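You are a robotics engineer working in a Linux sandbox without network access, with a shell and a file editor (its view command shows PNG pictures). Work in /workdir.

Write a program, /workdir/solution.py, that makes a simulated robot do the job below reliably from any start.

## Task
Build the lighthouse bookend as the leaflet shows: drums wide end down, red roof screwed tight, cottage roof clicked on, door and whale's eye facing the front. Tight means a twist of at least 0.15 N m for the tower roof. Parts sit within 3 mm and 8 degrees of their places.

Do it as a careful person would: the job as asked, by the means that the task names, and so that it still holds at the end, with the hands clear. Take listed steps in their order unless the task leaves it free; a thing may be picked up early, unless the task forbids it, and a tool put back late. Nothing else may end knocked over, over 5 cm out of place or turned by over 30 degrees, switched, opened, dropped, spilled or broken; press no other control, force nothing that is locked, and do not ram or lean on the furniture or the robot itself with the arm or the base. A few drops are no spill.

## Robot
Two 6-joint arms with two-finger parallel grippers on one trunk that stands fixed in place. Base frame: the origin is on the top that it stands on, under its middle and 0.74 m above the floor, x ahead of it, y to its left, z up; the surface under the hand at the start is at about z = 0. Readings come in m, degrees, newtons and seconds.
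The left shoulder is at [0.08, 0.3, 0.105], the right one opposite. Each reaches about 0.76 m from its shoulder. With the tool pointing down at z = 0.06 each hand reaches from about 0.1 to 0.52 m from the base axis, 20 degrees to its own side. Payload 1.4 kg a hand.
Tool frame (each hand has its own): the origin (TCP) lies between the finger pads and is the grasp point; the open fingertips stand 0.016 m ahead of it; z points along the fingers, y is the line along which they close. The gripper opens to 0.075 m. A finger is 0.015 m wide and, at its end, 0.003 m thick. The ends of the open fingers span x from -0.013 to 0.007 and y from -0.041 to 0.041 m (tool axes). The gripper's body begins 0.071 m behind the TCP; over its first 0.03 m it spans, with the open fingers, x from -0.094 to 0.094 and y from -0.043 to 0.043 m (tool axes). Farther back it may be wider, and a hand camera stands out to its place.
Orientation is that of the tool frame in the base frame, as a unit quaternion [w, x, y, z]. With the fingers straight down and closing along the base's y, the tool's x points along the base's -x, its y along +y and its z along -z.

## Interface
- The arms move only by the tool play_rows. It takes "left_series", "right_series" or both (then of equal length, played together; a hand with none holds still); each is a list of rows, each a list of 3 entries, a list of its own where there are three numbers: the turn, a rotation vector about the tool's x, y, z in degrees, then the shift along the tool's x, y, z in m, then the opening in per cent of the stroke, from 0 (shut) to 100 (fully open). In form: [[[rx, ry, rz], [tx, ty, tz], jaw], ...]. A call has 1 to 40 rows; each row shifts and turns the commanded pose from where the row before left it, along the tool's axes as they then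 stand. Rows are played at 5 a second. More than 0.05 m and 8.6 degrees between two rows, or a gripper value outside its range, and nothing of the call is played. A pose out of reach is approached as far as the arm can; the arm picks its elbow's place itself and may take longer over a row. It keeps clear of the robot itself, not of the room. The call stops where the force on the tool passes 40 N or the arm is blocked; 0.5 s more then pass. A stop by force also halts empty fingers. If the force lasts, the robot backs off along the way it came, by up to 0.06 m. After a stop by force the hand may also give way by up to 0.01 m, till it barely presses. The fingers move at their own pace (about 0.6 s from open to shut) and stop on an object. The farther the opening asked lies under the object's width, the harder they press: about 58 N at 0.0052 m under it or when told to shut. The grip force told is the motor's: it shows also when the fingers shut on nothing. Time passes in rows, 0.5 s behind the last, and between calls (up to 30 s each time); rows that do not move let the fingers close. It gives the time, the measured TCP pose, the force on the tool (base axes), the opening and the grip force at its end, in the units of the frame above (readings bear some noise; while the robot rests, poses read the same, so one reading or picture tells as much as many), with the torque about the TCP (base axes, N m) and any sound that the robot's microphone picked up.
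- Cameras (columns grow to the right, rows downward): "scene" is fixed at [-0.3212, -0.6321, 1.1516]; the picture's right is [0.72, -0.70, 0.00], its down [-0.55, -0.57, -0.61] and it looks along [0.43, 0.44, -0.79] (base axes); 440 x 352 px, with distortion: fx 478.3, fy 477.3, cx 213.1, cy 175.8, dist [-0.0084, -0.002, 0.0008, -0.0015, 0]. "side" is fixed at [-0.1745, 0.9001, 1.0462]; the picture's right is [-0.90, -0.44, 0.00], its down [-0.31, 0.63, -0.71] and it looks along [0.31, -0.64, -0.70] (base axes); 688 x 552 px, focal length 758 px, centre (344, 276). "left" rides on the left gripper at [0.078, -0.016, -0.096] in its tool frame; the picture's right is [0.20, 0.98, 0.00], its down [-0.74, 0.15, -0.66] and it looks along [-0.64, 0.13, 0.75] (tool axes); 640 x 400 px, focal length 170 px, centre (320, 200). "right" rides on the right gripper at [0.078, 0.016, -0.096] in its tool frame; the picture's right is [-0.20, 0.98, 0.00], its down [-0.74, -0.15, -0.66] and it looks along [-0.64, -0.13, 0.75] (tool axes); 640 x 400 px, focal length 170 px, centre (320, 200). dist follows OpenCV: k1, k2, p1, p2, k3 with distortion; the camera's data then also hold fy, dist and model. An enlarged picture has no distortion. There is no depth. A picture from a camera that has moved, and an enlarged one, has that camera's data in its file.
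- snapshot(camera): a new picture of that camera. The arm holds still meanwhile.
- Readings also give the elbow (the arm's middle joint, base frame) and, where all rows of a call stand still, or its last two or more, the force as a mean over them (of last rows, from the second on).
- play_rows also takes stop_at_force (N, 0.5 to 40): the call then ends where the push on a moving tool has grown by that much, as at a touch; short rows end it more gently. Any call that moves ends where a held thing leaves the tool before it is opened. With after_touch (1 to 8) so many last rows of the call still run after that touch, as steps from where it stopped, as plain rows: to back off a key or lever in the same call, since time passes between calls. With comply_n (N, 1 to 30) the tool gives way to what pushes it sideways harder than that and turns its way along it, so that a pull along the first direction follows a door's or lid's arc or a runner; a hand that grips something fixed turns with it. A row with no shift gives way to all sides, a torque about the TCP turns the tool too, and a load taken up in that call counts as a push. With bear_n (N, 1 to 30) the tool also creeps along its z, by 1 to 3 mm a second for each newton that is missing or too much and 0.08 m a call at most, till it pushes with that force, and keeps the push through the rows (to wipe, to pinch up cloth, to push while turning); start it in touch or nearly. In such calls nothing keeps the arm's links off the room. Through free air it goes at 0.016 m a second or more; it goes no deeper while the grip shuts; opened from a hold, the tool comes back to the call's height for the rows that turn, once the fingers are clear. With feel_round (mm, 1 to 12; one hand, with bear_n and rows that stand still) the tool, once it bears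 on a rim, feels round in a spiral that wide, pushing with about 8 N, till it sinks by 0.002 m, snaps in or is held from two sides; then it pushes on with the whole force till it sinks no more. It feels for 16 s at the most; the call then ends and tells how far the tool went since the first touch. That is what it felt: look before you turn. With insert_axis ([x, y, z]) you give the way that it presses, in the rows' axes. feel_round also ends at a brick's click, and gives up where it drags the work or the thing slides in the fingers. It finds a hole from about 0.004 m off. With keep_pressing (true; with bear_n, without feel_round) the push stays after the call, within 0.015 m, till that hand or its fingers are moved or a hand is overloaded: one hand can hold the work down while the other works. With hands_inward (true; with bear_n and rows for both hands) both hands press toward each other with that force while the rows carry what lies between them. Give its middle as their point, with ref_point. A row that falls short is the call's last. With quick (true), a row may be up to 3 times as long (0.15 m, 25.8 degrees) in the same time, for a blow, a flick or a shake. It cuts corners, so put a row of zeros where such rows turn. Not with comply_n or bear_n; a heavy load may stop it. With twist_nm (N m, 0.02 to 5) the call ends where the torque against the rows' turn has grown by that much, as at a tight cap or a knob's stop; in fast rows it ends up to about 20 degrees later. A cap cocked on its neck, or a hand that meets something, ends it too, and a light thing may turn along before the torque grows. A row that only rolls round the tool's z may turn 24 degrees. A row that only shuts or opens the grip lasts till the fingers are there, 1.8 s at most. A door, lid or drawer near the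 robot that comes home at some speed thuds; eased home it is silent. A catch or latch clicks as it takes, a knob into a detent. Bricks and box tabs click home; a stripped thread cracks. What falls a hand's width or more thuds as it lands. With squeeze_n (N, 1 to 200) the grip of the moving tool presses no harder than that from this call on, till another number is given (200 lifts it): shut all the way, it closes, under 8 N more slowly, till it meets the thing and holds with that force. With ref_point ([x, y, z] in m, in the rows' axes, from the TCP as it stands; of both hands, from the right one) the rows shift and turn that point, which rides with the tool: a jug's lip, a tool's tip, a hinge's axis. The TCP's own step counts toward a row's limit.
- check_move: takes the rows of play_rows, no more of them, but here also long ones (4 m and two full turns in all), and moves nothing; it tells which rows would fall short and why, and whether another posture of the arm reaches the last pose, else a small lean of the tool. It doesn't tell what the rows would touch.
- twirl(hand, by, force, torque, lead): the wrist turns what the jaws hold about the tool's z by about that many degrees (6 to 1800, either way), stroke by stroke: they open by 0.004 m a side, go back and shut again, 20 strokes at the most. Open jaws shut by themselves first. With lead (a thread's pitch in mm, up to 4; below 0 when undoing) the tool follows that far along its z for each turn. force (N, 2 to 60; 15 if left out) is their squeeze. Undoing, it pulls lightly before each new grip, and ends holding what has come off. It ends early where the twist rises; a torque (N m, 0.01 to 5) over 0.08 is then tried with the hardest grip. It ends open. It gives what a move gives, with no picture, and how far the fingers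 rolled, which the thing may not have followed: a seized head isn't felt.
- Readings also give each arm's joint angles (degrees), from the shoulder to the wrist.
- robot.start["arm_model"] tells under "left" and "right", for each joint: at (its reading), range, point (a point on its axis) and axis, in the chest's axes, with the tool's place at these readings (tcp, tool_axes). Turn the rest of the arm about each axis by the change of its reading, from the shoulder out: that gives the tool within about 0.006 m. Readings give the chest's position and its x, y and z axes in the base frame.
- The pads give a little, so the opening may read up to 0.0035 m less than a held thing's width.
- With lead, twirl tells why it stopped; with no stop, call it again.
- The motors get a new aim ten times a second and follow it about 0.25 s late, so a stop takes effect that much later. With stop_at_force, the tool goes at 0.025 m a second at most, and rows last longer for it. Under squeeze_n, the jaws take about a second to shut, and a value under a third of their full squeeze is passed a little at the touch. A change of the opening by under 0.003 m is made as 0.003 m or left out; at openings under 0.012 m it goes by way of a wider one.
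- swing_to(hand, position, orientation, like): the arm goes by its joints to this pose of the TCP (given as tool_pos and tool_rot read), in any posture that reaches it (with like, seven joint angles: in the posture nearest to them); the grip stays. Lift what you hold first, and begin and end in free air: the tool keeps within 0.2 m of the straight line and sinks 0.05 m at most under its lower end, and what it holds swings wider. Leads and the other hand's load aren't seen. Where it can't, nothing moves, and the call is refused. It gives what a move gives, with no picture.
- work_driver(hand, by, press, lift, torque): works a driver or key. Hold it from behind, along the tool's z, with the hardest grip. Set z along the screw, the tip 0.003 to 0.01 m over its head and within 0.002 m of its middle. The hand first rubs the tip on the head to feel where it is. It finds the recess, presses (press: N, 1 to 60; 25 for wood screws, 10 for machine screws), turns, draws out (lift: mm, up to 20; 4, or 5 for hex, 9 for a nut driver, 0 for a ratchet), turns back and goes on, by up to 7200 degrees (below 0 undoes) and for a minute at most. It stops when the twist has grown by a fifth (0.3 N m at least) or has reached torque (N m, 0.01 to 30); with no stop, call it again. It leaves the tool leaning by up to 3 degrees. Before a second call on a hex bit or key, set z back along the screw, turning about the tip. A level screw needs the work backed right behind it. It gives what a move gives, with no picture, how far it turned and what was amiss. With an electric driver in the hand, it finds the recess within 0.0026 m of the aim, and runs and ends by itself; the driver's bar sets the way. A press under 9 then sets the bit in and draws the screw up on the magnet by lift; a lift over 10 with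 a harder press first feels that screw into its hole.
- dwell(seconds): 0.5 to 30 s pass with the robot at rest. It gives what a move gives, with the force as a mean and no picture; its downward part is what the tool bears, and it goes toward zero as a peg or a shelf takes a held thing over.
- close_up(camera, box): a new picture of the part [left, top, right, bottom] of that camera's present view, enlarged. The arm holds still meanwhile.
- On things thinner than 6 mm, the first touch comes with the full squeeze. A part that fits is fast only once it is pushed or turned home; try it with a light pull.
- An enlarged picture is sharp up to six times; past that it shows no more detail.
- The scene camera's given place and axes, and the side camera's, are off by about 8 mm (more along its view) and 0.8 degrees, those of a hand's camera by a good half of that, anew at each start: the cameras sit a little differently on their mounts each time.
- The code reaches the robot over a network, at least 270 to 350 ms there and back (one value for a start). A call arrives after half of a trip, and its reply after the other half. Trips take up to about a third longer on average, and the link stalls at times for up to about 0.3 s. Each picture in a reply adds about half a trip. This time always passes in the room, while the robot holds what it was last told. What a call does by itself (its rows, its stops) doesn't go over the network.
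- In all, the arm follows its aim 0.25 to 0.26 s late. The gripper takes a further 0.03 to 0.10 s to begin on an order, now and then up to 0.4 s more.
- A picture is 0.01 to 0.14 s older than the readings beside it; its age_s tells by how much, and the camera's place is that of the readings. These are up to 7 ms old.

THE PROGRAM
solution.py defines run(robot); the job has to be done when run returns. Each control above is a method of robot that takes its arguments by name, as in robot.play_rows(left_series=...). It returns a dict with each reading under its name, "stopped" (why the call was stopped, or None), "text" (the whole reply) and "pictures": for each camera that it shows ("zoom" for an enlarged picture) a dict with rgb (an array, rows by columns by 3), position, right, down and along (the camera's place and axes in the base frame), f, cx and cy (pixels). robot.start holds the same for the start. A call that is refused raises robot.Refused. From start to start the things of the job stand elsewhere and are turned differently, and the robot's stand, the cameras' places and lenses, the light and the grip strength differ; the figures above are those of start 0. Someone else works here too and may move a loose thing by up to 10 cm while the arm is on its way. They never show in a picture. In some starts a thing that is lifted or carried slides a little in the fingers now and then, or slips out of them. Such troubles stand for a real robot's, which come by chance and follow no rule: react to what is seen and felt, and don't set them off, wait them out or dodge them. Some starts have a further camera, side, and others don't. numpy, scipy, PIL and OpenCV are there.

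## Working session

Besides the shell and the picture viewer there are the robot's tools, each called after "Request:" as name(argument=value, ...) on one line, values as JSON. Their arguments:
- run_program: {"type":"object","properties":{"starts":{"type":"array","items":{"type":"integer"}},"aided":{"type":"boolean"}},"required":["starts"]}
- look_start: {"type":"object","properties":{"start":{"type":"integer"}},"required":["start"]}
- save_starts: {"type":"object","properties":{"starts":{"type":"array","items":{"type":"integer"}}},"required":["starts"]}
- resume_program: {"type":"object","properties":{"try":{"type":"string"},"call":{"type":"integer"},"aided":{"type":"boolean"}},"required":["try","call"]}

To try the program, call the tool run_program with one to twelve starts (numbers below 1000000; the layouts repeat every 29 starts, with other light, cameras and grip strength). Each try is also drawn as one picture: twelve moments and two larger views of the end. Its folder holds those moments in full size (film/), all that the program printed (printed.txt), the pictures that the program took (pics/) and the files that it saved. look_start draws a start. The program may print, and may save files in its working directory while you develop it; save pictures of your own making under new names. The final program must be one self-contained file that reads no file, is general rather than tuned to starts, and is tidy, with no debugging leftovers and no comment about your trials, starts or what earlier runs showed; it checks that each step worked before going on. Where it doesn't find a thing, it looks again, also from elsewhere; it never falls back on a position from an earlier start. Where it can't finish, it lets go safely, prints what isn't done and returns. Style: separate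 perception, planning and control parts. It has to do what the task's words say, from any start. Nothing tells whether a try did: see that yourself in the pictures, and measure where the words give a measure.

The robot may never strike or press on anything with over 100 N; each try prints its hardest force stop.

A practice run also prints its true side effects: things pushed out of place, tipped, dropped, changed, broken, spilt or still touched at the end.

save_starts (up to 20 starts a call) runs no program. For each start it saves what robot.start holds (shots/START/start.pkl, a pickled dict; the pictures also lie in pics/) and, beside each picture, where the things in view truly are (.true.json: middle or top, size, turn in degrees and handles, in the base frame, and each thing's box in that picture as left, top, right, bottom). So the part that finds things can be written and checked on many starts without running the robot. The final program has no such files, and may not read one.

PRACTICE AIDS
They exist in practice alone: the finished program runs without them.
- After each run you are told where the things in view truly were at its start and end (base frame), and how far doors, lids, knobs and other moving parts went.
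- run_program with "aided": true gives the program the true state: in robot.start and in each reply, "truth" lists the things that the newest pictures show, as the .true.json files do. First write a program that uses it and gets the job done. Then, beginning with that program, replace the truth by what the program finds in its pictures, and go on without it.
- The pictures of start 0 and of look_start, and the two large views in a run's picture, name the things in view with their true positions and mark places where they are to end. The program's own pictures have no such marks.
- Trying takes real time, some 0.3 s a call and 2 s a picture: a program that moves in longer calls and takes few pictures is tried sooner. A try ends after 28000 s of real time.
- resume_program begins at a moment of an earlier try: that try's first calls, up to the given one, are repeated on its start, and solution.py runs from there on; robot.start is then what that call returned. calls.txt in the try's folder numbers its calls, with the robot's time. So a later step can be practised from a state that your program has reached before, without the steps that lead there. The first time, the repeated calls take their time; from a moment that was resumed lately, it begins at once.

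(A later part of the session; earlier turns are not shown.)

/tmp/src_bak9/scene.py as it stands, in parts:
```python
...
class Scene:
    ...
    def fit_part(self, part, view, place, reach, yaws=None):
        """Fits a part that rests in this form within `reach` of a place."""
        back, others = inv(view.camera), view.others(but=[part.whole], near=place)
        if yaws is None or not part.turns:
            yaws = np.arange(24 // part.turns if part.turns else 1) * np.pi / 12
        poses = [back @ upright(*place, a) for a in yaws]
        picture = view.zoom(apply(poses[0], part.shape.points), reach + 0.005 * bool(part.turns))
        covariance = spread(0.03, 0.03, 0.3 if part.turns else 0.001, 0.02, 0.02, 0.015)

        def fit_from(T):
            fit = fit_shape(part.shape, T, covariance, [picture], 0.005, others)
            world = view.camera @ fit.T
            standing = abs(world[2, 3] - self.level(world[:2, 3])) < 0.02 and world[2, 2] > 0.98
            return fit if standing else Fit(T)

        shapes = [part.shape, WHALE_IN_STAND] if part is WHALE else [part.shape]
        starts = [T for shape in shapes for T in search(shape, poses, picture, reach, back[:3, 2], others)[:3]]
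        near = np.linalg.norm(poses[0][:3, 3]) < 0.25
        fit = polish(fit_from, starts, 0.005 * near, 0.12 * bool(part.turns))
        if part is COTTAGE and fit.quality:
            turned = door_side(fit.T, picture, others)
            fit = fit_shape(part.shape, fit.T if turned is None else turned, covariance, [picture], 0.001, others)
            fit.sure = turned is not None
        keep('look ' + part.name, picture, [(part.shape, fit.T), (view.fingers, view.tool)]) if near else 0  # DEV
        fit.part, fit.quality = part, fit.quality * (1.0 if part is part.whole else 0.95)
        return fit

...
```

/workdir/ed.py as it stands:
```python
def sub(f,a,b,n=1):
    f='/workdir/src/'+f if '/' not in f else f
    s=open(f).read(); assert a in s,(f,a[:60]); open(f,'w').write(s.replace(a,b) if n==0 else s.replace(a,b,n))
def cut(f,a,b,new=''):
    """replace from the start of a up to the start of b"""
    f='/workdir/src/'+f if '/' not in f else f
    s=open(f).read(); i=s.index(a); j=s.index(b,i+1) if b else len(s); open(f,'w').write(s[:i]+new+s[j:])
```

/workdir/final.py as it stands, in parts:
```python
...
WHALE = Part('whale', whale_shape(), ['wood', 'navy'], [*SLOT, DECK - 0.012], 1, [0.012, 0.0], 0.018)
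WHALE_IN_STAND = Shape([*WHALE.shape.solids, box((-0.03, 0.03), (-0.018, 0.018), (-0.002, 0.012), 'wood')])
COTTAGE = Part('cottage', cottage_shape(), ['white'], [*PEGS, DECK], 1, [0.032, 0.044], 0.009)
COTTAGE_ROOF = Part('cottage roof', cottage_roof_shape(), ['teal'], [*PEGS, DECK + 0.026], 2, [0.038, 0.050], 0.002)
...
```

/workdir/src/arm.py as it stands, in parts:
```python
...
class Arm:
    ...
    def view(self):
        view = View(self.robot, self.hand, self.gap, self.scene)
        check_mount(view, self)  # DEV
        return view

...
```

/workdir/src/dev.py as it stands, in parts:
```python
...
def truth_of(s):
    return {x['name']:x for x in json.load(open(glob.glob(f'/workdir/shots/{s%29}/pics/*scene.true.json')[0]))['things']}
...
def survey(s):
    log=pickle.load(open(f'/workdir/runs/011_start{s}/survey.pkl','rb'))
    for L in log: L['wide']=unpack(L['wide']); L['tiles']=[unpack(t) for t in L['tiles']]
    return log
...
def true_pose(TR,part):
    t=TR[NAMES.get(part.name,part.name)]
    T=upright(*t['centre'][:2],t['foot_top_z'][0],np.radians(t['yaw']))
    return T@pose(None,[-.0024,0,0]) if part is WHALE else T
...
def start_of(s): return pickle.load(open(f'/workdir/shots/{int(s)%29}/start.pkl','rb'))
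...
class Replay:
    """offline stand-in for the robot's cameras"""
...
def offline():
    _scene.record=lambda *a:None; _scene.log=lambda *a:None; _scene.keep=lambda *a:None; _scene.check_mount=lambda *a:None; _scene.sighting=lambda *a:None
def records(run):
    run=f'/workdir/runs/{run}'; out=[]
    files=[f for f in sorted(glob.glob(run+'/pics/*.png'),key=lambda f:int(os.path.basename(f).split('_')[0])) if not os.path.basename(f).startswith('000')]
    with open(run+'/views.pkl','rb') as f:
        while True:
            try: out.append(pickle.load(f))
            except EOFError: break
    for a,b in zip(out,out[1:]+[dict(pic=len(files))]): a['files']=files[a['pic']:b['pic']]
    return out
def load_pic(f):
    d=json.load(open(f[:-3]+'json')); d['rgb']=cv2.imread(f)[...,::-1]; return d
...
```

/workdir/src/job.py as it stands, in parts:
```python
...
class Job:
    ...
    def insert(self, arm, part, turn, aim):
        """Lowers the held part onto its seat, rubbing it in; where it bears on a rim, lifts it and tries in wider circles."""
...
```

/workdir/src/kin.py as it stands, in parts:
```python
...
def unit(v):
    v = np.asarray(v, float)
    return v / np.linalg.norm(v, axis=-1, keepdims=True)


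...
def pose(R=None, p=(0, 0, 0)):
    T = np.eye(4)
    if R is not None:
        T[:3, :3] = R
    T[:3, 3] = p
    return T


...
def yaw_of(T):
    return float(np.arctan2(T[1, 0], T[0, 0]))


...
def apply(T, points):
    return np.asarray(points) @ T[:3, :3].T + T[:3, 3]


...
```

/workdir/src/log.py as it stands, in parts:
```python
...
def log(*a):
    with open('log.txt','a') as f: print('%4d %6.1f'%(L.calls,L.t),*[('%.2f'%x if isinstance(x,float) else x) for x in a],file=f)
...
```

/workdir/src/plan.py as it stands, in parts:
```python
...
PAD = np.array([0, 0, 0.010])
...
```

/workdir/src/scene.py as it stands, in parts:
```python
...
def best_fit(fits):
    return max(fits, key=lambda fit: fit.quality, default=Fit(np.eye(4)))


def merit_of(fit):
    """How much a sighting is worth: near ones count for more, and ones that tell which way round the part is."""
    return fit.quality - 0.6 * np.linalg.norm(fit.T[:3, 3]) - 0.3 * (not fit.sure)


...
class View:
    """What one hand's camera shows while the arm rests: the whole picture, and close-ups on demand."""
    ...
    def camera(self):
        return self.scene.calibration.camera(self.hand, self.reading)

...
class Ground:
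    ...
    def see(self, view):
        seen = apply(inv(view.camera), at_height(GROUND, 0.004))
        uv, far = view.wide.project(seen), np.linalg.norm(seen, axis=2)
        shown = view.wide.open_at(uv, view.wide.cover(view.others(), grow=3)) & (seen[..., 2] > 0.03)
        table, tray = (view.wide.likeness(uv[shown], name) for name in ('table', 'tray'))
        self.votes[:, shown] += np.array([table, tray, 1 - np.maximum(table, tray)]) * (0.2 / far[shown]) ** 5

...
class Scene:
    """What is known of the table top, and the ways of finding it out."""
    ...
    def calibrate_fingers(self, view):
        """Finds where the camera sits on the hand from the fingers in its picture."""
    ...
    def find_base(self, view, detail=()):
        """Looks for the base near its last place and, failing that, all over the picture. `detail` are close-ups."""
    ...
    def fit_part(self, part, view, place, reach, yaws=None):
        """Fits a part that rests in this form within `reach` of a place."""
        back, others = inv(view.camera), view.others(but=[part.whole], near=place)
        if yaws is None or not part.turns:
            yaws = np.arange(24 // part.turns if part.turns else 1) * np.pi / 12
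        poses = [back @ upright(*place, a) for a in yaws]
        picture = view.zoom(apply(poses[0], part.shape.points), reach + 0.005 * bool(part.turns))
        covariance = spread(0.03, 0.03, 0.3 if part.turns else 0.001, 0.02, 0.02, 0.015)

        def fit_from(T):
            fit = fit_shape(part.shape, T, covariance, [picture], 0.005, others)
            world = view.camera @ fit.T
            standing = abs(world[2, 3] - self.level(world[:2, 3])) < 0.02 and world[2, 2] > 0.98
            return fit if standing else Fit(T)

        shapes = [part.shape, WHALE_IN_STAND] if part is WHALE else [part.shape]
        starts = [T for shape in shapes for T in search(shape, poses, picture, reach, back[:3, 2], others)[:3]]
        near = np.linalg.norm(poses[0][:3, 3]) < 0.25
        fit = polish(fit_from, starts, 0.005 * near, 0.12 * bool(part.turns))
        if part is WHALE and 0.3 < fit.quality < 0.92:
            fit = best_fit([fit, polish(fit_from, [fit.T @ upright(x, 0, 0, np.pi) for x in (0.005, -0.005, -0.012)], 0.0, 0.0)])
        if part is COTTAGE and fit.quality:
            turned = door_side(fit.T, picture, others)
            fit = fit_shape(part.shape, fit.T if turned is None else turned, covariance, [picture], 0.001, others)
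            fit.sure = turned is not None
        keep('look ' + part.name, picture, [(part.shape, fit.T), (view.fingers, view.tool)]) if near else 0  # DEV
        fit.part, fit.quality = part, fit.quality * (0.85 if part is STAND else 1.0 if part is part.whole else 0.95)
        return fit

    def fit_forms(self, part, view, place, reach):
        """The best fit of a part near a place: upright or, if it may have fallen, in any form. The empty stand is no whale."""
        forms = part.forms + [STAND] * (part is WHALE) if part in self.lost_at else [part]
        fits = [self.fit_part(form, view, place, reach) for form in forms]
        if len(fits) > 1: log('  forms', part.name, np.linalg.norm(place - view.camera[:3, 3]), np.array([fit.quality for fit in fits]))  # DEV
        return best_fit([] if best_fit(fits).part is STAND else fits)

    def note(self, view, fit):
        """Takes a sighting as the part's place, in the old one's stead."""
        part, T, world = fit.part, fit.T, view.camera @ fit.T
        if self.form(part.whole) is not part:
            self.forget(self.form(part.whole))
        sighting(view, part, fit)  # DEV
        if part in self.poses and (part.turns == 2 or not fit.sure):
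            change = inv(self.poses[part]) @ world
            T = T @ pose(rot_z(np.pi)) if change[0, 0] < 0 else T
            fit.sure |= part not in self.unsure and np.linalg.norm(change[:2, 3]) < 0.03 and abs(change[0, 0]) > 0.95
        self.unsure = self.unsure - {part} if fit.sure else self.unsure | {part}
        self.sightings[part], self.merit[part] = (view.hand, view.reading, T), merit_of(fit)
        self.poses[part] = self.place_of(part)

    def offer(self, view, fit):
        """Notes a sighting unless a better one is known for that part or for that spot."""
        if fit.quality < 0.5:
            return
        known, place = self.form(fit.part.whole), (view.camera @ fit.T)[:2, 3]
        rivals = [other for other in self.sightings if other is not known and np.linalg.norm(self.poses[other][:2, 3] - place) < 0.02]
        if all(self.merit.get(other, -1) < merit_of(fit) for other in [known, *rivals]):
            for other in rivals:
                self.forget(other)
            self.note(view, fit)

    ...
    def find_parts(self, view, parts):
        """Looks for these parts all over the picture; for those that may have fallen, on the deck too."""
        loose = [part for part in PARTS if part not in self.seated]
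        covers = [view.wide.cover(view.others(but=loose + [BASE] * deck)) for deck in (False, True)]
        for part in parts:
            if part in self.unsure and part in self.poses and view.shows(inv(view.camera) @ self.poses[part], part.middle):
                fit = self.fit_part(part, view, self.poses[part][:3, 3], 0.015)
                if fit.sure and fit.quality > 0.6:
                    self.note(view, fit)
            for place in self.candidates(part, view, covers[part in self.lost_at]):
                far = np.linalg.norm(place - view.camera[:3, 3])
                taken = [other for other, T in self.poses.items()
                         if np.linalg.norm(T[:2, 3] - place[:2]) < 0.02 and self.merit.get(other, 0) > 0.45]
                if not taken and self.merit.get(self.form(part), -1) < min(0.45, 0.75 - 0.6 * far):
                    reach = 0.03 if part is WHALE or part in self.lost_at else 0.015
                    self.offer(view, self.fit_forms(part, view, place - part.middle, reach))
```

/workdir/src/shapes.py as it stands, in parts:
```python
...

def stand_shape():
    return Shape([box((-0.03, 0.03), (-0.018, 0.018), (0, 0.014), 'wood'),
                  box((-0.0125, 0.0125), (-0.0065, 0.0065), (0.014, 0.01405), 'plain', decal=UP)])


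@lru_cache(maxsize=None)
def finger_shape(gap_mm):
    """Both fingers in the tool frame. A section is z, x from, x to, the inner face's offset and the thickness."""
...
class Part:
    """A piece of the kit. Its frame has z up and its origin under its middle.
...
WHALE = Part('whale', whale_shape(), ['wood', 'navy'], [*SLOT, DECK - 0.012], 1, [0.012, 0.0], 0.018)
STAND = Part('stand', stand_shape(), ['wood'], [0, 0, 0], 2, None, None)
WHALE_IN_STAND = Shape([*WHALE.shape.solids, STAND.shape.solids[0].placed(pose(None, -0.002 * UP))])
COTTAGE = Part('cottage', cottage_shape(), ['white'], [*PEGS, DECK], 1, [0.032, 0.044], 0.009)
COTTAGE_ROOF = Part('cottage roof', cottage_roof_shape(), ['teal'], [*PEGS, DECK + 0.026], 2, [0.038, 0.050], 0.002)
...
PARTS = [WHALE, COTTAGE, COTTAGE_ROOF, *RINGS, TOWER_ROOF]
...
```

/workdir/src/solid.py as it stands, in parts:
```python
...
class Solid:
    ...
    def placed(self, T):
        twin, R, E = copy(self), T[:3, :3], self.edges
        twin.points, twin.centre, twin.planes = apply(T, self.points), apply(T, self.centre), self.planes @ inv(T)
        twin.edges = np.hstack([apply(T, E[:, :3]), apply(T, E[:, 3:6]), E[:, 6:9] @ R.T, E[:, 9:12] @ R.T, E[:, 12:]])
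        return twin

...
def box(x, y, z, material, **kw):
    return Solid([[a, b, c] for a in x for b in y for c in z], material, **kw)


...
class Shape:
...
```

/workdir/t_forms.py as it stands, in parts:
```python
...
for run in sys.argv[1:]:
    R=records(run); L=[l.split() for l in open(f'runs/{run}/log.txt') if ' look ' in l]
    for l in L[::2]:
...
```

View /tmp/m.png

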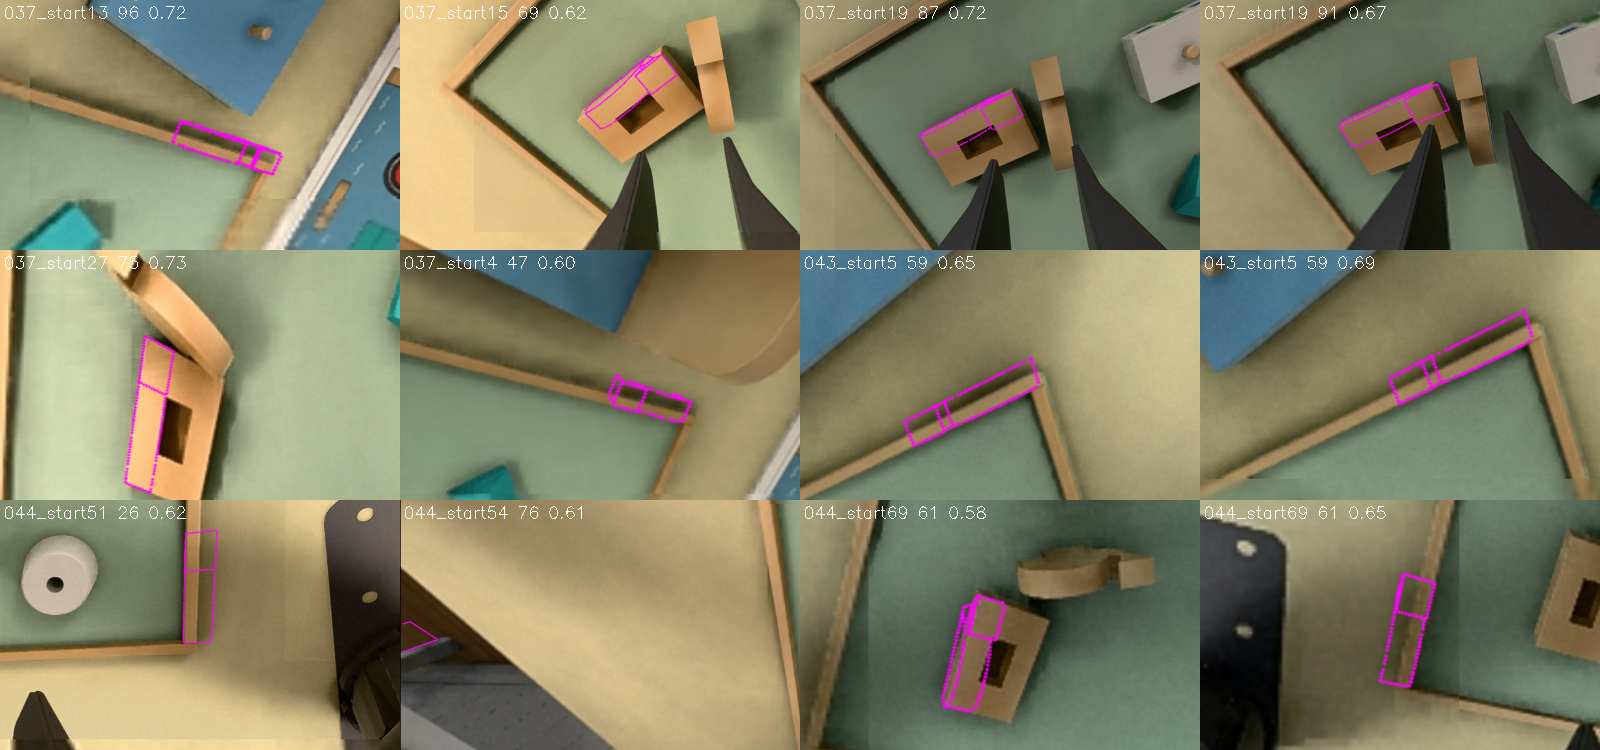

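```bash
cd /workdir && python - <<'E'
from ed import *
cut('shapes.py','def stand_shape','@lru_cache(maxsize=None)\ndef finger_shape','')
sub('shapes.py',"""STAND = Part('stand', stand_shape(), ['wood'], [0, 0, 0], 2, None, None)
WHALE_IN_STAND = Shape([*WHALE.shape.solids, STAND.shape.solids[0].placed(pose(None, -0.002 * UP))])
""","""WHALE_IN_STAND = Shape([*WHALE.shape.solids, box((-0.03, 0.03), (-0.018, 0.018), (-0.002, 0.012), 'wood')])
""")
sub('scene.py',"fit.quality * (0.85 if part is STAND else 1.0 if part is part.whole else 0.95)","fit.quality * (1.0 if part is part.whole else 0.95)")
cut('scene.py','    def fit_forms','    def note','''    def fit_forms(self, part, view, place, reach):
        """The best fit of a part near a place: upright or, if it may have fallen, in any of its forms."""
        fits = [self.fit_part(form, view, place, reach) for form in (part.forms if part in self.lost_at else [part])]
        if len(fits) > 1: log('  forms', part.name, np.linalg.norm(place - view.camera[:3, 3]), np.array([fit.quality for fit in fits]))  # DEV
        return best_fit(fits)

''')
sub('scene.py',"""for x in (0.005, -0.005, -0.012)], 0.0, 0.0)])
""","""for x in (0.005, -0.005, -0.012)], 0.0, 0.0)])
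            fit.sure = fit.quality > 0.85 or abs(unit(fit.T[:3, 3]) @ fit.T[:3, 1]) > 0.22
""")
sub('scene.py','''        """Fits a part that rests in this form within `reach` of a place."""''','''        """Fits a part that rests in this form within `reach` of a place.

        The fit is not sure where the cottage's door can't be told, or where the whale, seen edge-on, may be any strip of wood."""''')
sub('scene.py',"""        if fit.quality < 0.5:
            return
""","""        if fit.quality < 0.5:
            return
        fit.sure &= fit.quality > 0.62
""")
sub('scene.py',"< min(0.45, 0.75 - 0.6 * far):","< 0.8 - 0.6 * far:")
sub('scene.py','"""How much a sighting is worth: near ones count for more, and ones that tell which way round the part is."""','"""How much a sighting is worth: near ones and sure ones count for more."""')
E
cat > t_surv2.py <<'E'
"""replays the recorded surveys with the present part finder"""
import sys; sys.path.insert(0,'src')
from dev import *
import multiprocessing as mp
def one(run):
    s=int(run.split('start')[1]); TR=truth_of(s); offline(); Replay.n=0; t0=time.time()
    if run[:3]=='011': Ls=[(L,L['h']) for L in [survey(s)[i] for i in (0,2,1,3,4,5,7,6,8,9)]]; sc=Scene(start_of(s))
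    else:
        end=[int(l.split()[0]) for l in open(f'runs/{run}/log.txt') if ' found ' in l][0]; Ls=[]; sc=Scene(start_of(s))
        for r in records(run):
            if r['call']<=end: P=[load_pic(f) for f in r['files']]; Ls.append((dict(wide=P[0],tiles=sorted(P[1:],key=lambda p:p['f'])),r['hand'])); sc.calibration.mounts.update(r['mounts'])
    done=set()
    for L,h in Ls:
        v=View(Replay(L),h,.075,sc)
        if h not in done and sc.calibrate_fingers(v): done.add(h)
        sc.find_base(v)
        if h in sc.calibrated: sc.find_parts(v,PARTS); sc.ground.see(v)
    o=[]
    for p in PARTS:
        if p not in sc.poses: o.append(p.name+' MISSING'); continue
        T=true_pose(TR,p); e=np.linalg.norm(sc.poses[p][:2,3]-T[:2,3])*1e3; a=np.degrees(yaw_of(inv(T)@sc.poses[p])*p.turns); a=(a+180)%360-180
        o.append('%.0f'%e+('/%.0f°'%a if p.turns else '')+'(%.2f%s)'%(sc.merit.get(p,0),'?'*(p in sc.unsure))+'!!'*int(e>30 or abs(a)>30))
    return run+' %dz %.0fs '%(Replay.n,time.time()-t0)+' '.join(o)
runs=[os.path.basename(d) for d in sorted(glob.glob('runs/0*')) if any(os.path.basename(d).startswith(a) for a in sys.argv[1:]) and (os.path.exists(d+'/views.pkl') or os.path.exists(d+'/survey.pkl'))]
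with mp.Pool(2) as p:
    for l in p.imap(one,runs): print(l.replace('(0.','(.'),flush=True)
E
timeout 560 python t_surv2.py 011 037 039 043 044
```

```text
011_start29 66z 20s 8/-0°(.78) 6/-1°(.73) 8/-0°(.76) 3(.54) 4(.66) 5(.64) 6(.61) 4(.59) 7(.50) 6(.63) 5(.68)
011_start32 68z 17s 4/1°(.80) 5/1°(.76) 6/2°(.71) 5(.64) 13(.58) 11(.61) 6(.60) 13(.51) 12(.51) 7(.53) 13(.64)
011_start34 60z 18s 4/0°(.76) 2/-0°(.77) 16/-0°(.51) 1(.59) 3(.67) 4(.62) 4(.68) 4(.63) 6(.59) 5(.61) 4(.70)
011_start37 48z 12s 7/0°(.71) 6/0°(.73) 7/2°(.63) 3(.70) 7(.55) 6(.60) 3(.62) 7(.56) 10(.59) 6(.62) 7(.67)
011_start40 58z 14s 8/-1°(.64) 7/-1°(.71) 8/-1°(.57) 2(.56) 6(.58) 5(.63) 3(.67) 6(.54) 4(.57) 4(.61) 6(.71)
011_start44 55z 19s 20/-1°(.49) 2/0°(.62) 5/1°(.70) 1(.59) 2(.68) 3(.64) 3(.63) 2(.65) 2(.69) 3(.68) 3(.68)
011_start47 60z 14s 12/0°(.66) 4/-0°(.75) 6/-0°(.71) 2(.53) 8(.59) 6(.58) 4(.70) 8(.50) 3(.62) 5(.63) 7(.69)
011_start48 58z 21s 4/-0°(.70) 2/-0°(.78) 3/-0°(.73) 7(.64) 10(.67) 7(.60) 9(.64) 8(.70) 6(.58) 14(.60) 14(.64)
011_start50 64z 22s 6/1°(.80) 17/-1°(.49) 15/0°(.56) 2(.58) 1(.65) 2(.59) 2(.64) 1(.55) 2(.68) 1(.58) 0(.67)
011_start52 58z 21s 1/-0°(.59) 10/-1°(.65) 5/-1°(.56) 1(.62) 5(.65) 5(.56) 4(.69) 5(.58) 4(.64) 6(.58) 6(.69)
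011_start56 49z 12s 6/-1°(.72) 4/-0°(.71) 4/-1°(.66) 3(.67) 4(.58) 3(.62) 2(.61) 4(.67) 2(.59) 3(.54) 5(.67)
037_start13 131z 39s 9/0°(.72) 6/0°(.80) 13/1°(.61) 2(.74) 4(.52) 3(.45) 5(.66) 5(.45) 2(.55) 5(.54) 5(.66)
037_start15 82z 21s 19/-1°(.49) 4/0°(.79) 5/-1°(.70) 1(.75) 2(.57) 2(.48) 3(.62) 1(.47) 6(.49) 3(.57) 3(.69)
037_start19 91z 33s 3/-0°(.58) 11/-1°(.51) 12/-1°(.62) 5(.70) 1(.61) 0(.55) 1(.60) 1(.53) 1(.51) 1(.52) 1(.68)
037_start27 83z 15s 6/-1°(.71) 4/-0°(.70) 4/0°(.66) 4(.61) 5(.60) 3(.46) 1(.51) 5(.49) 2(.50) 4(.55) 2(.59)
037_start4 71z 22s 7/1°(.79) 15/-0°(.62) 6/2°(.68) 3(.53) 2(.65) 2(.55) 3(.63) 5(.59) 0(.54) 3(.53) 2(.70)
037_start8 78z 16s 6/-1°(.70) 5/-1°(.73) 6/-1°(.68) 2(.72) 5(.51) 3(.54) 3(.59) 4(.48) 6(.47) 5(.59) 5(.68)
039_start12 77z 17s 18/0°(.69) 5/-0°(.72) 10/0°(.70) 3(.72) 4(.60) 3(.59) 3(.64) 4(.47) 2(.51) 4(.53) 3(.61)
039_start16 83z 24s 2/0°(.52) 3/0°(.73) 5/-0°(.58) 2(.70) 3(.62) 2(.48) 4(.60) 3(.56) 8(.52) 1(.56) 6(.62)
039_start20 62z 13s 11/-0°(.69) 3/1°(.78) 5/-0°(.67) 8(.64) 6(.48) 7(.59) 4(.59) 6(.48) 1(.52) 2(.48) 5(.66)
039_start21 89z 25s 7/1°(.50) 20/0°(.52) 7/2°(.68) 2(.68) 3(.58) 2(.47) 2(.64) 2(.54) 3(.56) 3(.55) 4(.70)
039_start23 74z 20s 17/-0°(.49) 9/-0°(.65) 2/-1°(.57) 1(.74) 4(.59) 4(.54) 4(.65) 4(.55) 3(.57) 2(.47) 5(.69)
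039_start24 82z 21s 24/-0°(.51) 1/0°(.80) 3/1°(.73) 2(.70) 1(.58) 1(.57) 2(.64) 0(.47) 10(.47) 2(.56) 1(.69)
043_start18 64z 12s 12/0°(.67) 5/-0°(.78) 7/-0°(.71) 2(.60) 10(.55) 8(.54) 6(.65) 9(.52) 9(.48) 7(.56) 9(.68)
043_start25 76z 13s 7/-1°(.69) 5/-1°(.74) 7/-2°(.65) 3(.67) 8(.56) 7(.52) 4(.55) 8(.47) 5(.55) 6(.47) 5(.57)
043_start28 50z 10s 14/-0°(.69) 7/-0°(.76) 7/-0°(.72) 3(.60) 7(.63) 5(.54) 3(.52) 7(.53) 3(.59) 2(.61) 3(.62)
043_start5 97z 24s 26/0°(.47) 4/-0°(.58) 16/-1°(.60) 3(.60) 4(.64) 6(.54) 6(.60) 5(.50) 14(.45) 6(.50) 5(.62)
044_start36 72z 22s 6/-0°(.75) 19/-1°(.48) 3/0°(.75) 2(.69) 2(.57) 3(.59) 4(.63) 2(.49) 2(.51) 4(.56) 3(.73)
044_start51 75z 26s 5/0°(.57) 5/-1°(.77) 4/-1°(.76) 4(.68) 2(.66) 4(.64) 5(.64) 1(.58) 4(.50) 6(.55) 4(.73)
044_start54 61z 12s 6/-0°(.70) 5/-1°(.75) 6/-1°(.68) 3(.68) 8(.59) 7(.49) 4(.56) 8(.52) 5(.55) 5(.47) 7(.55)
044_start57 47z 9s 14/-0°(.66) 7/-0°(.76) 8/-0°(.72) 3(.65) 7(.59) 6(.49) 5(.59) 7(.57) 3(.58) 6(.57) 8(.62)
044_start63 86z 27s 5/0°(.78) 3/0°(.68) 4/1°(.75) 3(.59) 4(.51) 5(.50) 5(.62) 4(.54) 9(.45) 4(.53) 5(.71)
044_start69 61z 14s 9/-1°(.68) 7/-1°(.71) 9/-0°(.55) 1(.71) 6(.59) 5(.59) 3(.58) 6(.53) 1(.48) 5(.53) 6(.61)
044_start76 79z 16s 11/-0°(.66) 2/0°(.78) 4/-0°(.77) 3(.60) 7(.61) 10(.65) 5(.66) 12(.50) 3(.47) 8(.59) 8(.68)
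```

```bash
cd /workdir; W=190 ./lg 044_start69 290 420 | grep -v "near\|aim"; echo; W=150 ./lg 044_start63 215 330 | cut -c1-130
```

```text
 301 429.1 HEARD snap
 301 429.1 pressed 22 [-0.3 1.5 18.2]
 309 434.5 SEAT cottage roof 0.84 0.97 [-0.6 0.4 0.1 deg | 0.2 -0.4 -0.3 mm] true [0.194, 0.078, 0.061] -161.0
 309 434.5 PICK rock disc 0 left 25 18 4.05
 316 454.4 check left hand would fall short: row 8 (row 8: the arm would meet the robot's body; short by 0.006 m and 1.0 degrees; no clear posture reaches the last pos
 317 454.4 check left hand would fall short: row 8 (row 8: the arm would meet the robot's body; short by 0.006 m and 1.0 degrees; no clear posture reaches the last pos
 318 454.4 check left hand would fall short: row 8 (row 8: the arm would meet the robot's body; short by 0.006 m and 1.0 degrees; no clear posture reaches the last pos
 319 454.4 check left hand would fall short: row 8 (row 8: the arm would meet the robot's body; short by 0.006 m and 1.0 degrees; no clear posture reaches the last pos
 320 454.4 check left hand would fall short: row 8 (row 8: the arm would meet the robot's body; short by 0.006 m and 1.0 degrees; no clear posture reaches the last pos
 321 454.4 check left hand would fall short: row 8 (row 8: the arm would meet the robot's body; short by 0.006 m and 1.0 degrees; no clear posture reaches the last pos
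 322 454.4 check left hand would fall short: row 8 (row 8: the arm would meet the robot's body; short by 0.006 m and 1.0 degrees; no clear posture reaches the last pos
 323 454.4 check left hand would fall short: row 8 (row 8: the arm would meet the robot's body; short by 0.006 m and 1.0 degrees; no clear posture reaches the last pos
 323 454.4 SETBACK the arm finds no way
 323 454.4 PICK rock disc 0 left -20 3 5.52
 330 472.4 look rock disc 0 0.80 True [0.1 0.8 0.0 deg | -4.1 1.7 -3.8 mm] true [0.172, 0.305, 0.007] -40.0
 334 476.1 look rock disc 0 0.95 True [0.0 0.9 -0.0 deg | 0.1 0.0 -0.0 mm] true [0.172, 0.305, 0.007] -40.0
 336 480.0 at part 10.08 [0.1 -0.2 0.1 deg | 2.7 -1.3 -9.6 mm] [ 0.8 -0.3 10.4]
 336 480.0 SETBACK the fingers do not get beside the rock disc
 337 482.6 PICK rock disc 0 left 15 7 5.17
 342 491.3 check left hand would fall short: row 7, 8 (row 7: the arm would meet the robot's body; short by 0.011 m and 1.0 degrees; no clear posture reaches the last 
 343 491.3 check left hand would fall short: row 7, 8 (row 7: the arm would meet the robot's body; short by 0.011 m and 1.0 degrees; no clear posture reaches the last 
 344 491.3 check left hand would fall short: row 7, 8 (row 7: the arm would meet the robot's body; short by 0.013 m and 2.0 degrees; no clear posture reaches the last 
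 345 491.3 check left hand would fall short: row 7, 8 (row 7: the arm would meet the robot's body; short by 0.013 m and 2.0 degrees; no clear posture reaches the last 
 346 491.3 check left hand would fall short: row 6, 7, 8 (row 6: the arm would meet the robot's body; short by 0.003 m and 0.0 degrees; no clear posture reaches the la
 347 491.3 check left hand would fall short: row 7, 8 (row 7: the arm would meet the robot's body; short by 0.013 m and 2.0 degrees; no clear posture reaches the last 
 348 491.3 check left hand would fall short: row 7, 8 (row 7: the arm would meet the robot's body; short by 0.013 m and 1.0 degrees; no clear posture reaches the last 
 349 491.3 check left hand would fall short: row 7, 8 (row 7: the arm would meet the robot's body; short by 0.013 m and 2.0 degrees; no clear posture reaches the last 
 349 491.3 SETBACK the arm finds no way
 349 491.3 PICK rock disc 0 left 0 17 5.90
 354 508.2 check left hand would fall short: row 7, 8 (row 7: the arm would meet the robot's body; short by 0.013 m and 1.0 degrees; no clear posture reaches the last 
 355 508.2 check left hand would fall short: row 7, 8 (row 7: the arm would meet the robot's body; short by 0.013 m and 1.0 degrees; no clear posture reaches the last 
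 356 508.2 check left hand would fall short: row 6, 7, 8 (row 6: the arm would meet the robot's body; short by 0.014 m and 1.0 degrees; no clear posture reaches the la
 357 508.2 check left hand would fall short: row 6, 7, 8 (row 6: the arm would meet the robot's body; short by 0.014 m and 1.0 degrees; no clear posture reaches the la
 358 508.2 check left hand would fall short: row 6, 7, 8 (row 6: the arm would meet the robot's body; short by 0.014 m and 1.0 degrees; no clear posture reaches the la
 359 508.2 check left hand would fall short: row 6, 7, 8 (row 6: the arm would meet the robot's body; short by 0.014 m and 1.0 degrees; no clear posture reaches the la
 360 508.2 check left hand would fall short: row 6, 7, 8 (row 6: the arm would meet the robot's body; short by 0.014 m and 1.0 degrees; no clear posture reaches the la
 361 508.2 check left hand would fall short: row 6, 7, 8 (row 6: the arm would meet the robot's body; short by 0.014 m and 1.0 degrees; no clear posture reaches the la
 361 508.2 SETBACK the arm finds no way
 361 508.2 PICK rock disc 0 left -25 19 7.44
 369 525.3 look rock disc 0 0.80 True [0.6 0.2 0.0 deg | 2.0 2.7 0.9 mm] true [0.172, 0.305, 0.007] -40.0
 370 525.3 check left hand would fall short: row 2, 3, 4, 5 (row 2: the arm would meet the robot's body; short by 0.014 m and 0.0 degrees; another posture of the arm r
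 370 525.3 PICK rock disc 0 left -20 4 7.66
 377 543.0 look rock disc 0 0.79 True [0.1 0.7 0.0 deg | -2.2 -3.2 -0.9 mm] true [0.172, 0.305, 0.007] -40.0
 381 546.6 look rock disc 0 0.95 True [0.1 0.7 -0.0 deg | -0.1 -0.5 -0.0 mm] true [0.172, 0.305, 0.007] -40.0
 386 554.4 at part 4.45 [0.4 -0.0 -0.5 deg | 0.0 -1.1 -4.3 mm] [ 1.8 -0.5 15.5]
 387 556.4 gripped 51.50 28.30 [-0.1 1.2 -0.5 deg | 2.4 0.8 -0.7 mm]
 390 558.9 PUT inf
 402 578.1 set down [-0.3 -0.1 -0.1 deg | 0.6 -0.7 0.9 mm]
 406 581.7 look rock disc 0 0.93 True [-0.2 0.6 -0.0 deg | -0.0 -0.4 0.3 mm] true [0.128, 0.691, 0.007] 59.0
 406 581.7 PICK rock disc 0 left 20 5 0.02
 410 588.7 look rock disc 0 0.96 True [0.4 0.9 0.0 deg | -1.0 2.6 0.5 mm] true [0.128, 0.691, 0.007] 59.0
 414 591.9 look rock disc 0 0.96 True [0.5 1.1 -0.0 deg | -0.2 0.0 -0.1 mm] true [0.128, 0.691, 0.007] 59.0
 417 597.1 at part 1.28 [0.3 -0.2 -0.2 deg | -1.2 0.2 -0.4 mm] [-1. -0.1 0.1]
 418 599.1 gripped 54.10 26.00 [0.1 0.0 -0.1 deg | 0.2 0.2 0.3 mm]

 215 290.4 near cottage roof 0.98 0.98 [-0.4 0.2 -0.1 deg | -0.5 1.7 1.0 mm]
 215 290.4 PUT 0.93
 223 304.9 near cottage roof 0.98 1.00 [-6.1 -0.2 -0.3 deg | 0.0 -0.4 -6.6 mm]
 223 304.9 aim 0.91 [6.2 0.2 0.0 deg | 1.3 1.3 25.4 mm] entry 6 T [0.316, 0.037, 0.087] 10.0
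 226 309.8 near cottage roof 0.95 0.98 [-0.1 0.0 0.1 deg | 0.0 0.0 0.1 mm]
 226 309.8 aim 0.84 [0.2 0.1 -0.2 deg | -1.6 1.6 16.2 mm] entry 6 T [0.313, 0.038, 0.077] 10.0
 229 314.4 near cottage roof 0.97 0.99 [0.2 -0.5 0.4 deg | 0.2 0.3 0.3 mm]
 229 314.4 aim 0.83 [-0.1 0.9 0.5 deg | -2.0 0.5 7.9 mm] entry 6 T [0.313, 0.037, 0.069] 10.0
 232 318.9 near cottage roof 0.98 0.99 [-0.1 0.1 -0.1 deg | -0.1 -0.1 -0.0 mm]
 232 318.9 aim 0.85 [0.0 0.3 -0.1 deg | -0.7 -0.1 8.9 mm] entry 6 T [0.314, 0.036, 0.07] 9.0
 235 327.4 near cottage roof 0.95 0.99 [0.1 -0.2 0.1 deg | 0.1 0.1 0.2 mm]
 235 327.4 aim 0.82 [0.4 0.1 0.3 deg | 1.2 1.0 7.0 mm] entry 6 T [0.316, 0.038, 0.068] 10.0
 238 335.8 near cottage roof 0.98 0.99 [0.0 -0.0 0.0 deg | -0.0 -0.0 -0.0 mm]
 238 335.8 aim 0.87 [0.5 -0.5 -0.1 deg | 1.1 0.8 7.3 mm] entry 6 T [0.316, 0.037, 0.068] 9.0
 243 343.3 near cottage roof 0.97 0.99 [-3.6 1.2 -0.7 deg | -0.6 -1.3 -2.6 mm]
 243 343.3 aim 0.88 [3.2 -0.9 -0.7 deg | -0.5 -0.7 14.9 mm] entry 6 T [0.314, 0.035, 0.076] 9.0
 246 347.9 near cottage roof 0.94 0.98 [0.7 -0.8 0.4 deg | 0.2 0.3 0.4 mm]
 246 347.9 aim 0.88 [-0.2 1.1 0.2 deg | 1.5 0.4 13.4 mm] entry 6 T [0.316, 0.037, 0.075] 10.0
 249 352.5 near cottage roof 0.97 0.99 [-0.1 -0.1 0.0 deg | 0.0 0.1 0.1 mm]
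 249 352.5 aim 0.87 [0.1 0.3 0.2 deg | -0.4 0.9 10.1 mm] entry 6 T [0.315, 0.037, 0.071] 10.0
 252 360.9 near cottage roof 0.98 0.99 [-0.8 0.4 -0.3 deg | -0.2 -0.6 -0.8 mm]
 252 360.9 aim 0.94 [0.5 -0.6 -0.3 deg | 0.1 0.6 1.0 mm] entry 6 T [0.315, 0.036, 0.062] 10.0
 254 366.3 pressed 22 [ 0.4 3.6 18.7]
 257 367.5 near cottage roof 0.96 0.99 [1.5 -0.3 0.2 deg | 0.1 0.5 0.6 mm]
 257 367.5 aim 0.88 [0.7 -2.6 0.1 deg | -0.0 -0.3 2.5 mm] entry 6 T [0.315, 0.036, 0.063] 10.0
 258 372.3 pressed 28 [-0.9 0.6 22. ]
 261 373.4 near cottage roof 0.99 0.99 [3.4 -1.0 -0.1 deg | 0.3 0.9 1.1 mm]
 261 373.4 aim 0.84 [-0.2 -4.4 0.0 deg | -0.2 -0.2 3.0 mm] entry 6 T [0.314, 0.036, 0.064] 10.0
 262 378.4 pressed 30 [-1.1 -1.1 25.5]
 265 379.7 near cottage roof 0.97 0.99 [2.5 -1.0 -0.2 deg | 0.3 0.6 1.0 mm]
 265 379.7 aim 0.88 [-0.0 -6.1 -0.3 deg | -0.2 -0.3 3.6 mm] entry 6 T [0.314, 0.036, 0.064] 10.0
 270 387.8 near cottage roof 0.76 0.98 [0.2 0.1 -0.2 deg | -0.1 -0.2 -0.2 mm]
 270 387.8 aim 0.87 [-7.5 2.7 0.2 deg | -0.4 -0.9 17.1 mm] entry 6 T [0.315, 0.037, 0.078] 10.0
 273 392.7 near cottage roof 0.97 0.99 [-0.2 -0.4 0.4 deg | 0.2 0.3 0.4 mm]
 273 392.7 aim 0.80 [-0.5 0.6 0.2 deg | -1.5 -1.4 10.2 mm] entry 6 T [0.314, 0.035, 0.071] 10.0
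 276 397.3 near cottage roof 0.96 0.99 [-0.0 -0.0 0.1 deg | 0.0 -0.0 -0.0 mm]
 276 397.3 aim 0.80 [-0.1 0.4 0.0 deg | 0.7 0.8 11.1 mm] entry 6 T [0.316, 0.037, 0.072] 10.0
 279 405.7 near cottage roof 0.97 0.99 [0.1 -0.1 0.1 deg | 0.1 0.1 0.2 mm]
 279 405.7 aim 0.81 [-0.1 0.2 0.1 deg | 0.0 1.4 7.5 mm] entry 6 T [0.315, 0.038, 0.068] 10.0
 282 414.3 near cottage roof 0.98 0.99 [-0.1 0.1 -0.1 deg | -0.0 0.0 0.0 mm]
 282 414.3 aim 0.76 [1.0 -0.5 -0.0 deg | 0.3 1.5 7.1 mm] entry 6 T [0.315, 0.038, 0.068] 10.0
 284 419.1 SETBACK the cottage roof does not go onto its seat
 285 420.3 PUT 2.90
 293 434.8 near cottage roof 0.80 0.99 [0.3 0.4 -0.4 deg | -0.2 -0.3 -0.4 mm]
 294 434.8 aim 0.90 [-0.7 -0.5 -0.1 deg | -0.2 0.7 31.8 mm] entry 6 T [0.315, 0.037, 0.093] 10.0
 298 441.7 near cottage roof 0.93 0.98 [-0.2 -0.2 0.2 deg | 0.1 0.1 0.2 mm]
 298 441.7 aim 0.87 [0.1 -0.0 -0.1 deg | 0.6 -1.1 14.5 mm] entry 6 T [0.316, 0.035, 0.075] 10.0
 301 446.2 near cottage roof 0.95 0.99 [0.1 -0.0 0.0 deg | 0.0 0.1 0.0 mm]
 301 446.2 aim 0.86 [-0.2 -0.1 -0.1 deg | 1.2 1.2 14.2 mm] entry 6 T [0.316, 0.037, 0.075] 10.0
 304 450.8 near cottage roof 0.98 0.99 [-0.1 -0.0 0.1 deg | 0.1 0.1 0.2 mm]
 304 450.8 aim 0.82 [0.0 0.2 -0.0 deg | -0.5 0.1 5.9 mm] entry 6 T [0.315, 0.037, 0.067] 10.0
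 307 459.1 near cottage roof 0.98 0.99 [0.1 0.3 -0.2 deg | -0.1 -0.2 -0.2 mm]
 307 459.1 aim 0.86 [0.0 -0.3 0.0 deg | -0.4 0.1 1.5 mm] entry 6 T [0.315, 0.036, 0.062] 10.0
 309 464.6 pressed 22 [-0.1 0.7 16.8]
 312 465.7 near cottage roof 0.99 0.99 [1.2 0.0 -0.3 deg | -0.0 0.3 0.3 mm]
 312 465.7 aim 0.89 [0.6 -2.7 -0.3 deg | -0.2 -0.0 2.6 mm] entry 6 T [0.314, 0.036, 0.063] 9.0
 313 470.5 pressed 28 [-2.1 -2.7 22.3]
 316 471.7 near cottage roof 0.96 0.99 [2.7 -0.4 -0.1 deg | 0.1 0.6 0.5 mm]
 316 471.7 aim 0.88 [0.7 -4.9 -0.7 deg | -0.1 0.1 3.3 mm] entry 6 T [0.314, 0.036, 0.064] 9.0
 317 476.8 pressed 30 [-3.7 -4. 26.2]
 320 478.1 near cottage roof 0.92 0.99 [2.9 -0.1 -0.4 deg | -0.2 0.4 0.4 mm]
 320 478.1 aim 0.78 [0.8 -7.2 -1.6 deg | 0.4 0.5 3.0 mm] entry 6 T [0.314, 0.037, 0.064] 8.0
 325 487.6 near cottage roof 0.76 0.99 [-0.1 0.4 -0.3 deg | -0.0 -0.0 0.1 mm]
 325 487.6 aim 0.87 [-7.5 0.2 -0.9 deg | -0.4 -0.6 18.7 mm] entry 6 T [0.314, 0.037, 0.08] 9.0
 328 492.6 near cottage roof 0.98 1.00 [0.2 -0.3 0.3 deg | 0.1 0.3 0.2 mm]
 328 492.6 aim 0.88 [-0.6 0.3 -0.1 deg | -0.4 -1.0 9.8 mm] entry 6 T [0.315, 0.036, 0.071] 10.0
```

```bash
cd /workdir && W=150 ./lg 044_start63 330 420 | grep -v "aim\|near" | cut -c1-130; cat > /tmp/t4.py <<'E'
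import sys; sys.path.insert(0,'src')
from dev import *
# in-hand pose of the cottage roof at each press, and outcome
for d in sorted(glob.glob('runs/0[34]*')):
    run=os.path.basename(d)
    if run[:3] not in('031','037','039','044') or not os.path.exists(d+'/views.pkl'): continue
    L=[l.split() for l in open(d+'/log.txt')]; R=records(run); o=[]
    for i,l in enumerate(L):
        if l[2]=='pressed' and int(l[3])>10:
            r=[x for x in R if x['call']<=int(l[0])][-1]
            for h,(n,G) in r['held'].items():
                if n=='cottage roof':
                    T=inv(G); pad=apply(T,PAD)*1e3; tip=apply(T,finger_shape(38).points)[:,2].min()*1e3
                    o.append('%s%s pad(%.1f %.1f) tip %.1f lean %.0f %s'%(l[3],'*' if L[i-1][2]=='HEARD' else '',*pad[:2],tip,np.degrees(np.arcsin(-T[2,0])),'y' if abs(T[1,1])>.7 else 'x'))
    print(run,' | '.join(o[:4]))
E
python /tmp/t4.py
```

```text
 336 511.4 pressed 6 [3.2 3.2 6.6]
 340 517.6 HEARD snap
 340 517.6 pressed 22 [ 0. -0.8 19. ]
 347 523.2 SEAT cottage roof 0.85 0.96 [0.6 0.1 -0.5 deg | 0.0 0.3 0.2 mm] true [0.315, 0.037, 0.061] 9.0
 347 523.2 PICK rock disc 0 right 20 3 0.03
 355 533.7 look rock disc 0 0.92 True [0.3 0.0 -0.0 deg | 1.3 2.6 -4.4 mm] true [0.289, -0.136, 0.007] 12.0
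 359 537.1 look rock disc 0 0.95 True [0.3 -0.0 -0.0 deg | -0.1 0.4 -0.1 mm] true [0.289, -0.136, 0.007] 12.0
 363 543.4 at part 0.93 [0.4 -0.1 0.2 deg | -0.1 -0.6 0.7 mm] [-0.3 -0.2 2.4]
 364 545.2 gripped 52.20 27.70 [0.1 -0.2 0.0 deg | 0.4 0.0 1.5 mm]
 367 547.5 PUT 0.01
 394 589.3 SEAT rock disc 0.82 0.88 [0.6 0.1 0.0 deg | 0.3 0.1 0.3 mm] true [0.23, 0.014, 0.031] 20.0
 395 593.7 PICK large red drum 0 left 25 1 0.07
 401 604.1 look large red drum 0 0.86 True [0.3 0.9 -0.0 deg | 0.1 -0.5 0.8 mm] true [0.338, 0.345, 0.018] -86.0
 405 607.2 look large red drum 0 0.79 True [0.4 0.8 -0.0 deg | -0.5 0.8 0.3 mm] true [0.338, 0.345, 0.018] -86.0
 408 613.0 at part 0.66 [0.1 0.1 0.2 deg | -0.2 0.6 0.2 mm] [-0.7 -0.2 0.4]
 409 615.1 gripped 45.10 29.50 [0.1 -0.5 0.2 deg | -1.5 0.7 0.5 mm]
 412 617.3 PUT 0.03
031_start14 22* pad(0.3 0.1) tip 0.1 lean 9 x
031_start18 
031_start22 22* pad(-0.4 2.4) tip -1.8 lean 4 x
031_start3 22* pad(0.2 -0.5) tip -0.9 lean 5 x
031_start5 22* pad(-0.7 0.9) tip 0.1 lean 21 y
031_start7 22* pad(0.3 0.3) tip 1.0 lean -2 x
037_start13 22* pad(-0.4 -0.1) tip 0.2 lean 30 y
037_start15 22* pad(-0.1 -0.8) tip 0.0 lean 5 x
037_start19 22* pad(0.3 0.3) tip 0.5 lean 4 x
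037_start27 22* pad(0.4 -0.7) tip 4.4 lean -28 x
037_start4 22* pad(0.4 0.2) tip 0.2 lean 4 x
037_start8 22* pad(-0.4 0.5) tip 0.9 lean 29 y
039_start12 22* pad(-0.2 0.4) tip 0.7 lean 9 x
039_start16 22* pad(-0.2 -0.9) tip 0.3 lean 5 x
039_start20 22* pad(-0.0 0.9) tip 1.4 lean 4 x
039_start21 22* pad(-0.3 -0.9) tip 0.9 lean 5 x
039_start23 22 pad(0.2 0.3) tip -0.1 lean 14 x | 28 pad(0.2 0.2) tip -0.1 lean 14 x | 30 pad(0.2 0.2) tip -0.0 lean 14 x | 22 pad(0.2 -0.4) tip -1.4 lean 22 x
039_start24 22* pad(-1.0 0.4) tip -0.2 lean 30 y
044_start36 22* pad(-1.4 -0.0) tip 0.9 lean 29 y
044_start51 
044_start54 22* pad(0.0 0.7) tip 0.9 lean 13 x
044_start57 22* pad(0.3 -1.0) tip 0.4 lean -1 x
044_start63 22 pad(0.4 -2.1) tip 9.1 lean 0 x | 28 pad(0.5 -1.8) tip 9.8 lean -1 x | 30 pad(0.5 -1.9) tip 9.3 lean 1 x | 22 pad(0.3 -2.1) tip 5.7 lean 7 x
044_start69 22* pad(0.3 0.7) tip 0.8 lean 5 x
044_start76 22* pad(-0.9 0.7) tip 0.3 lean 30 y
```

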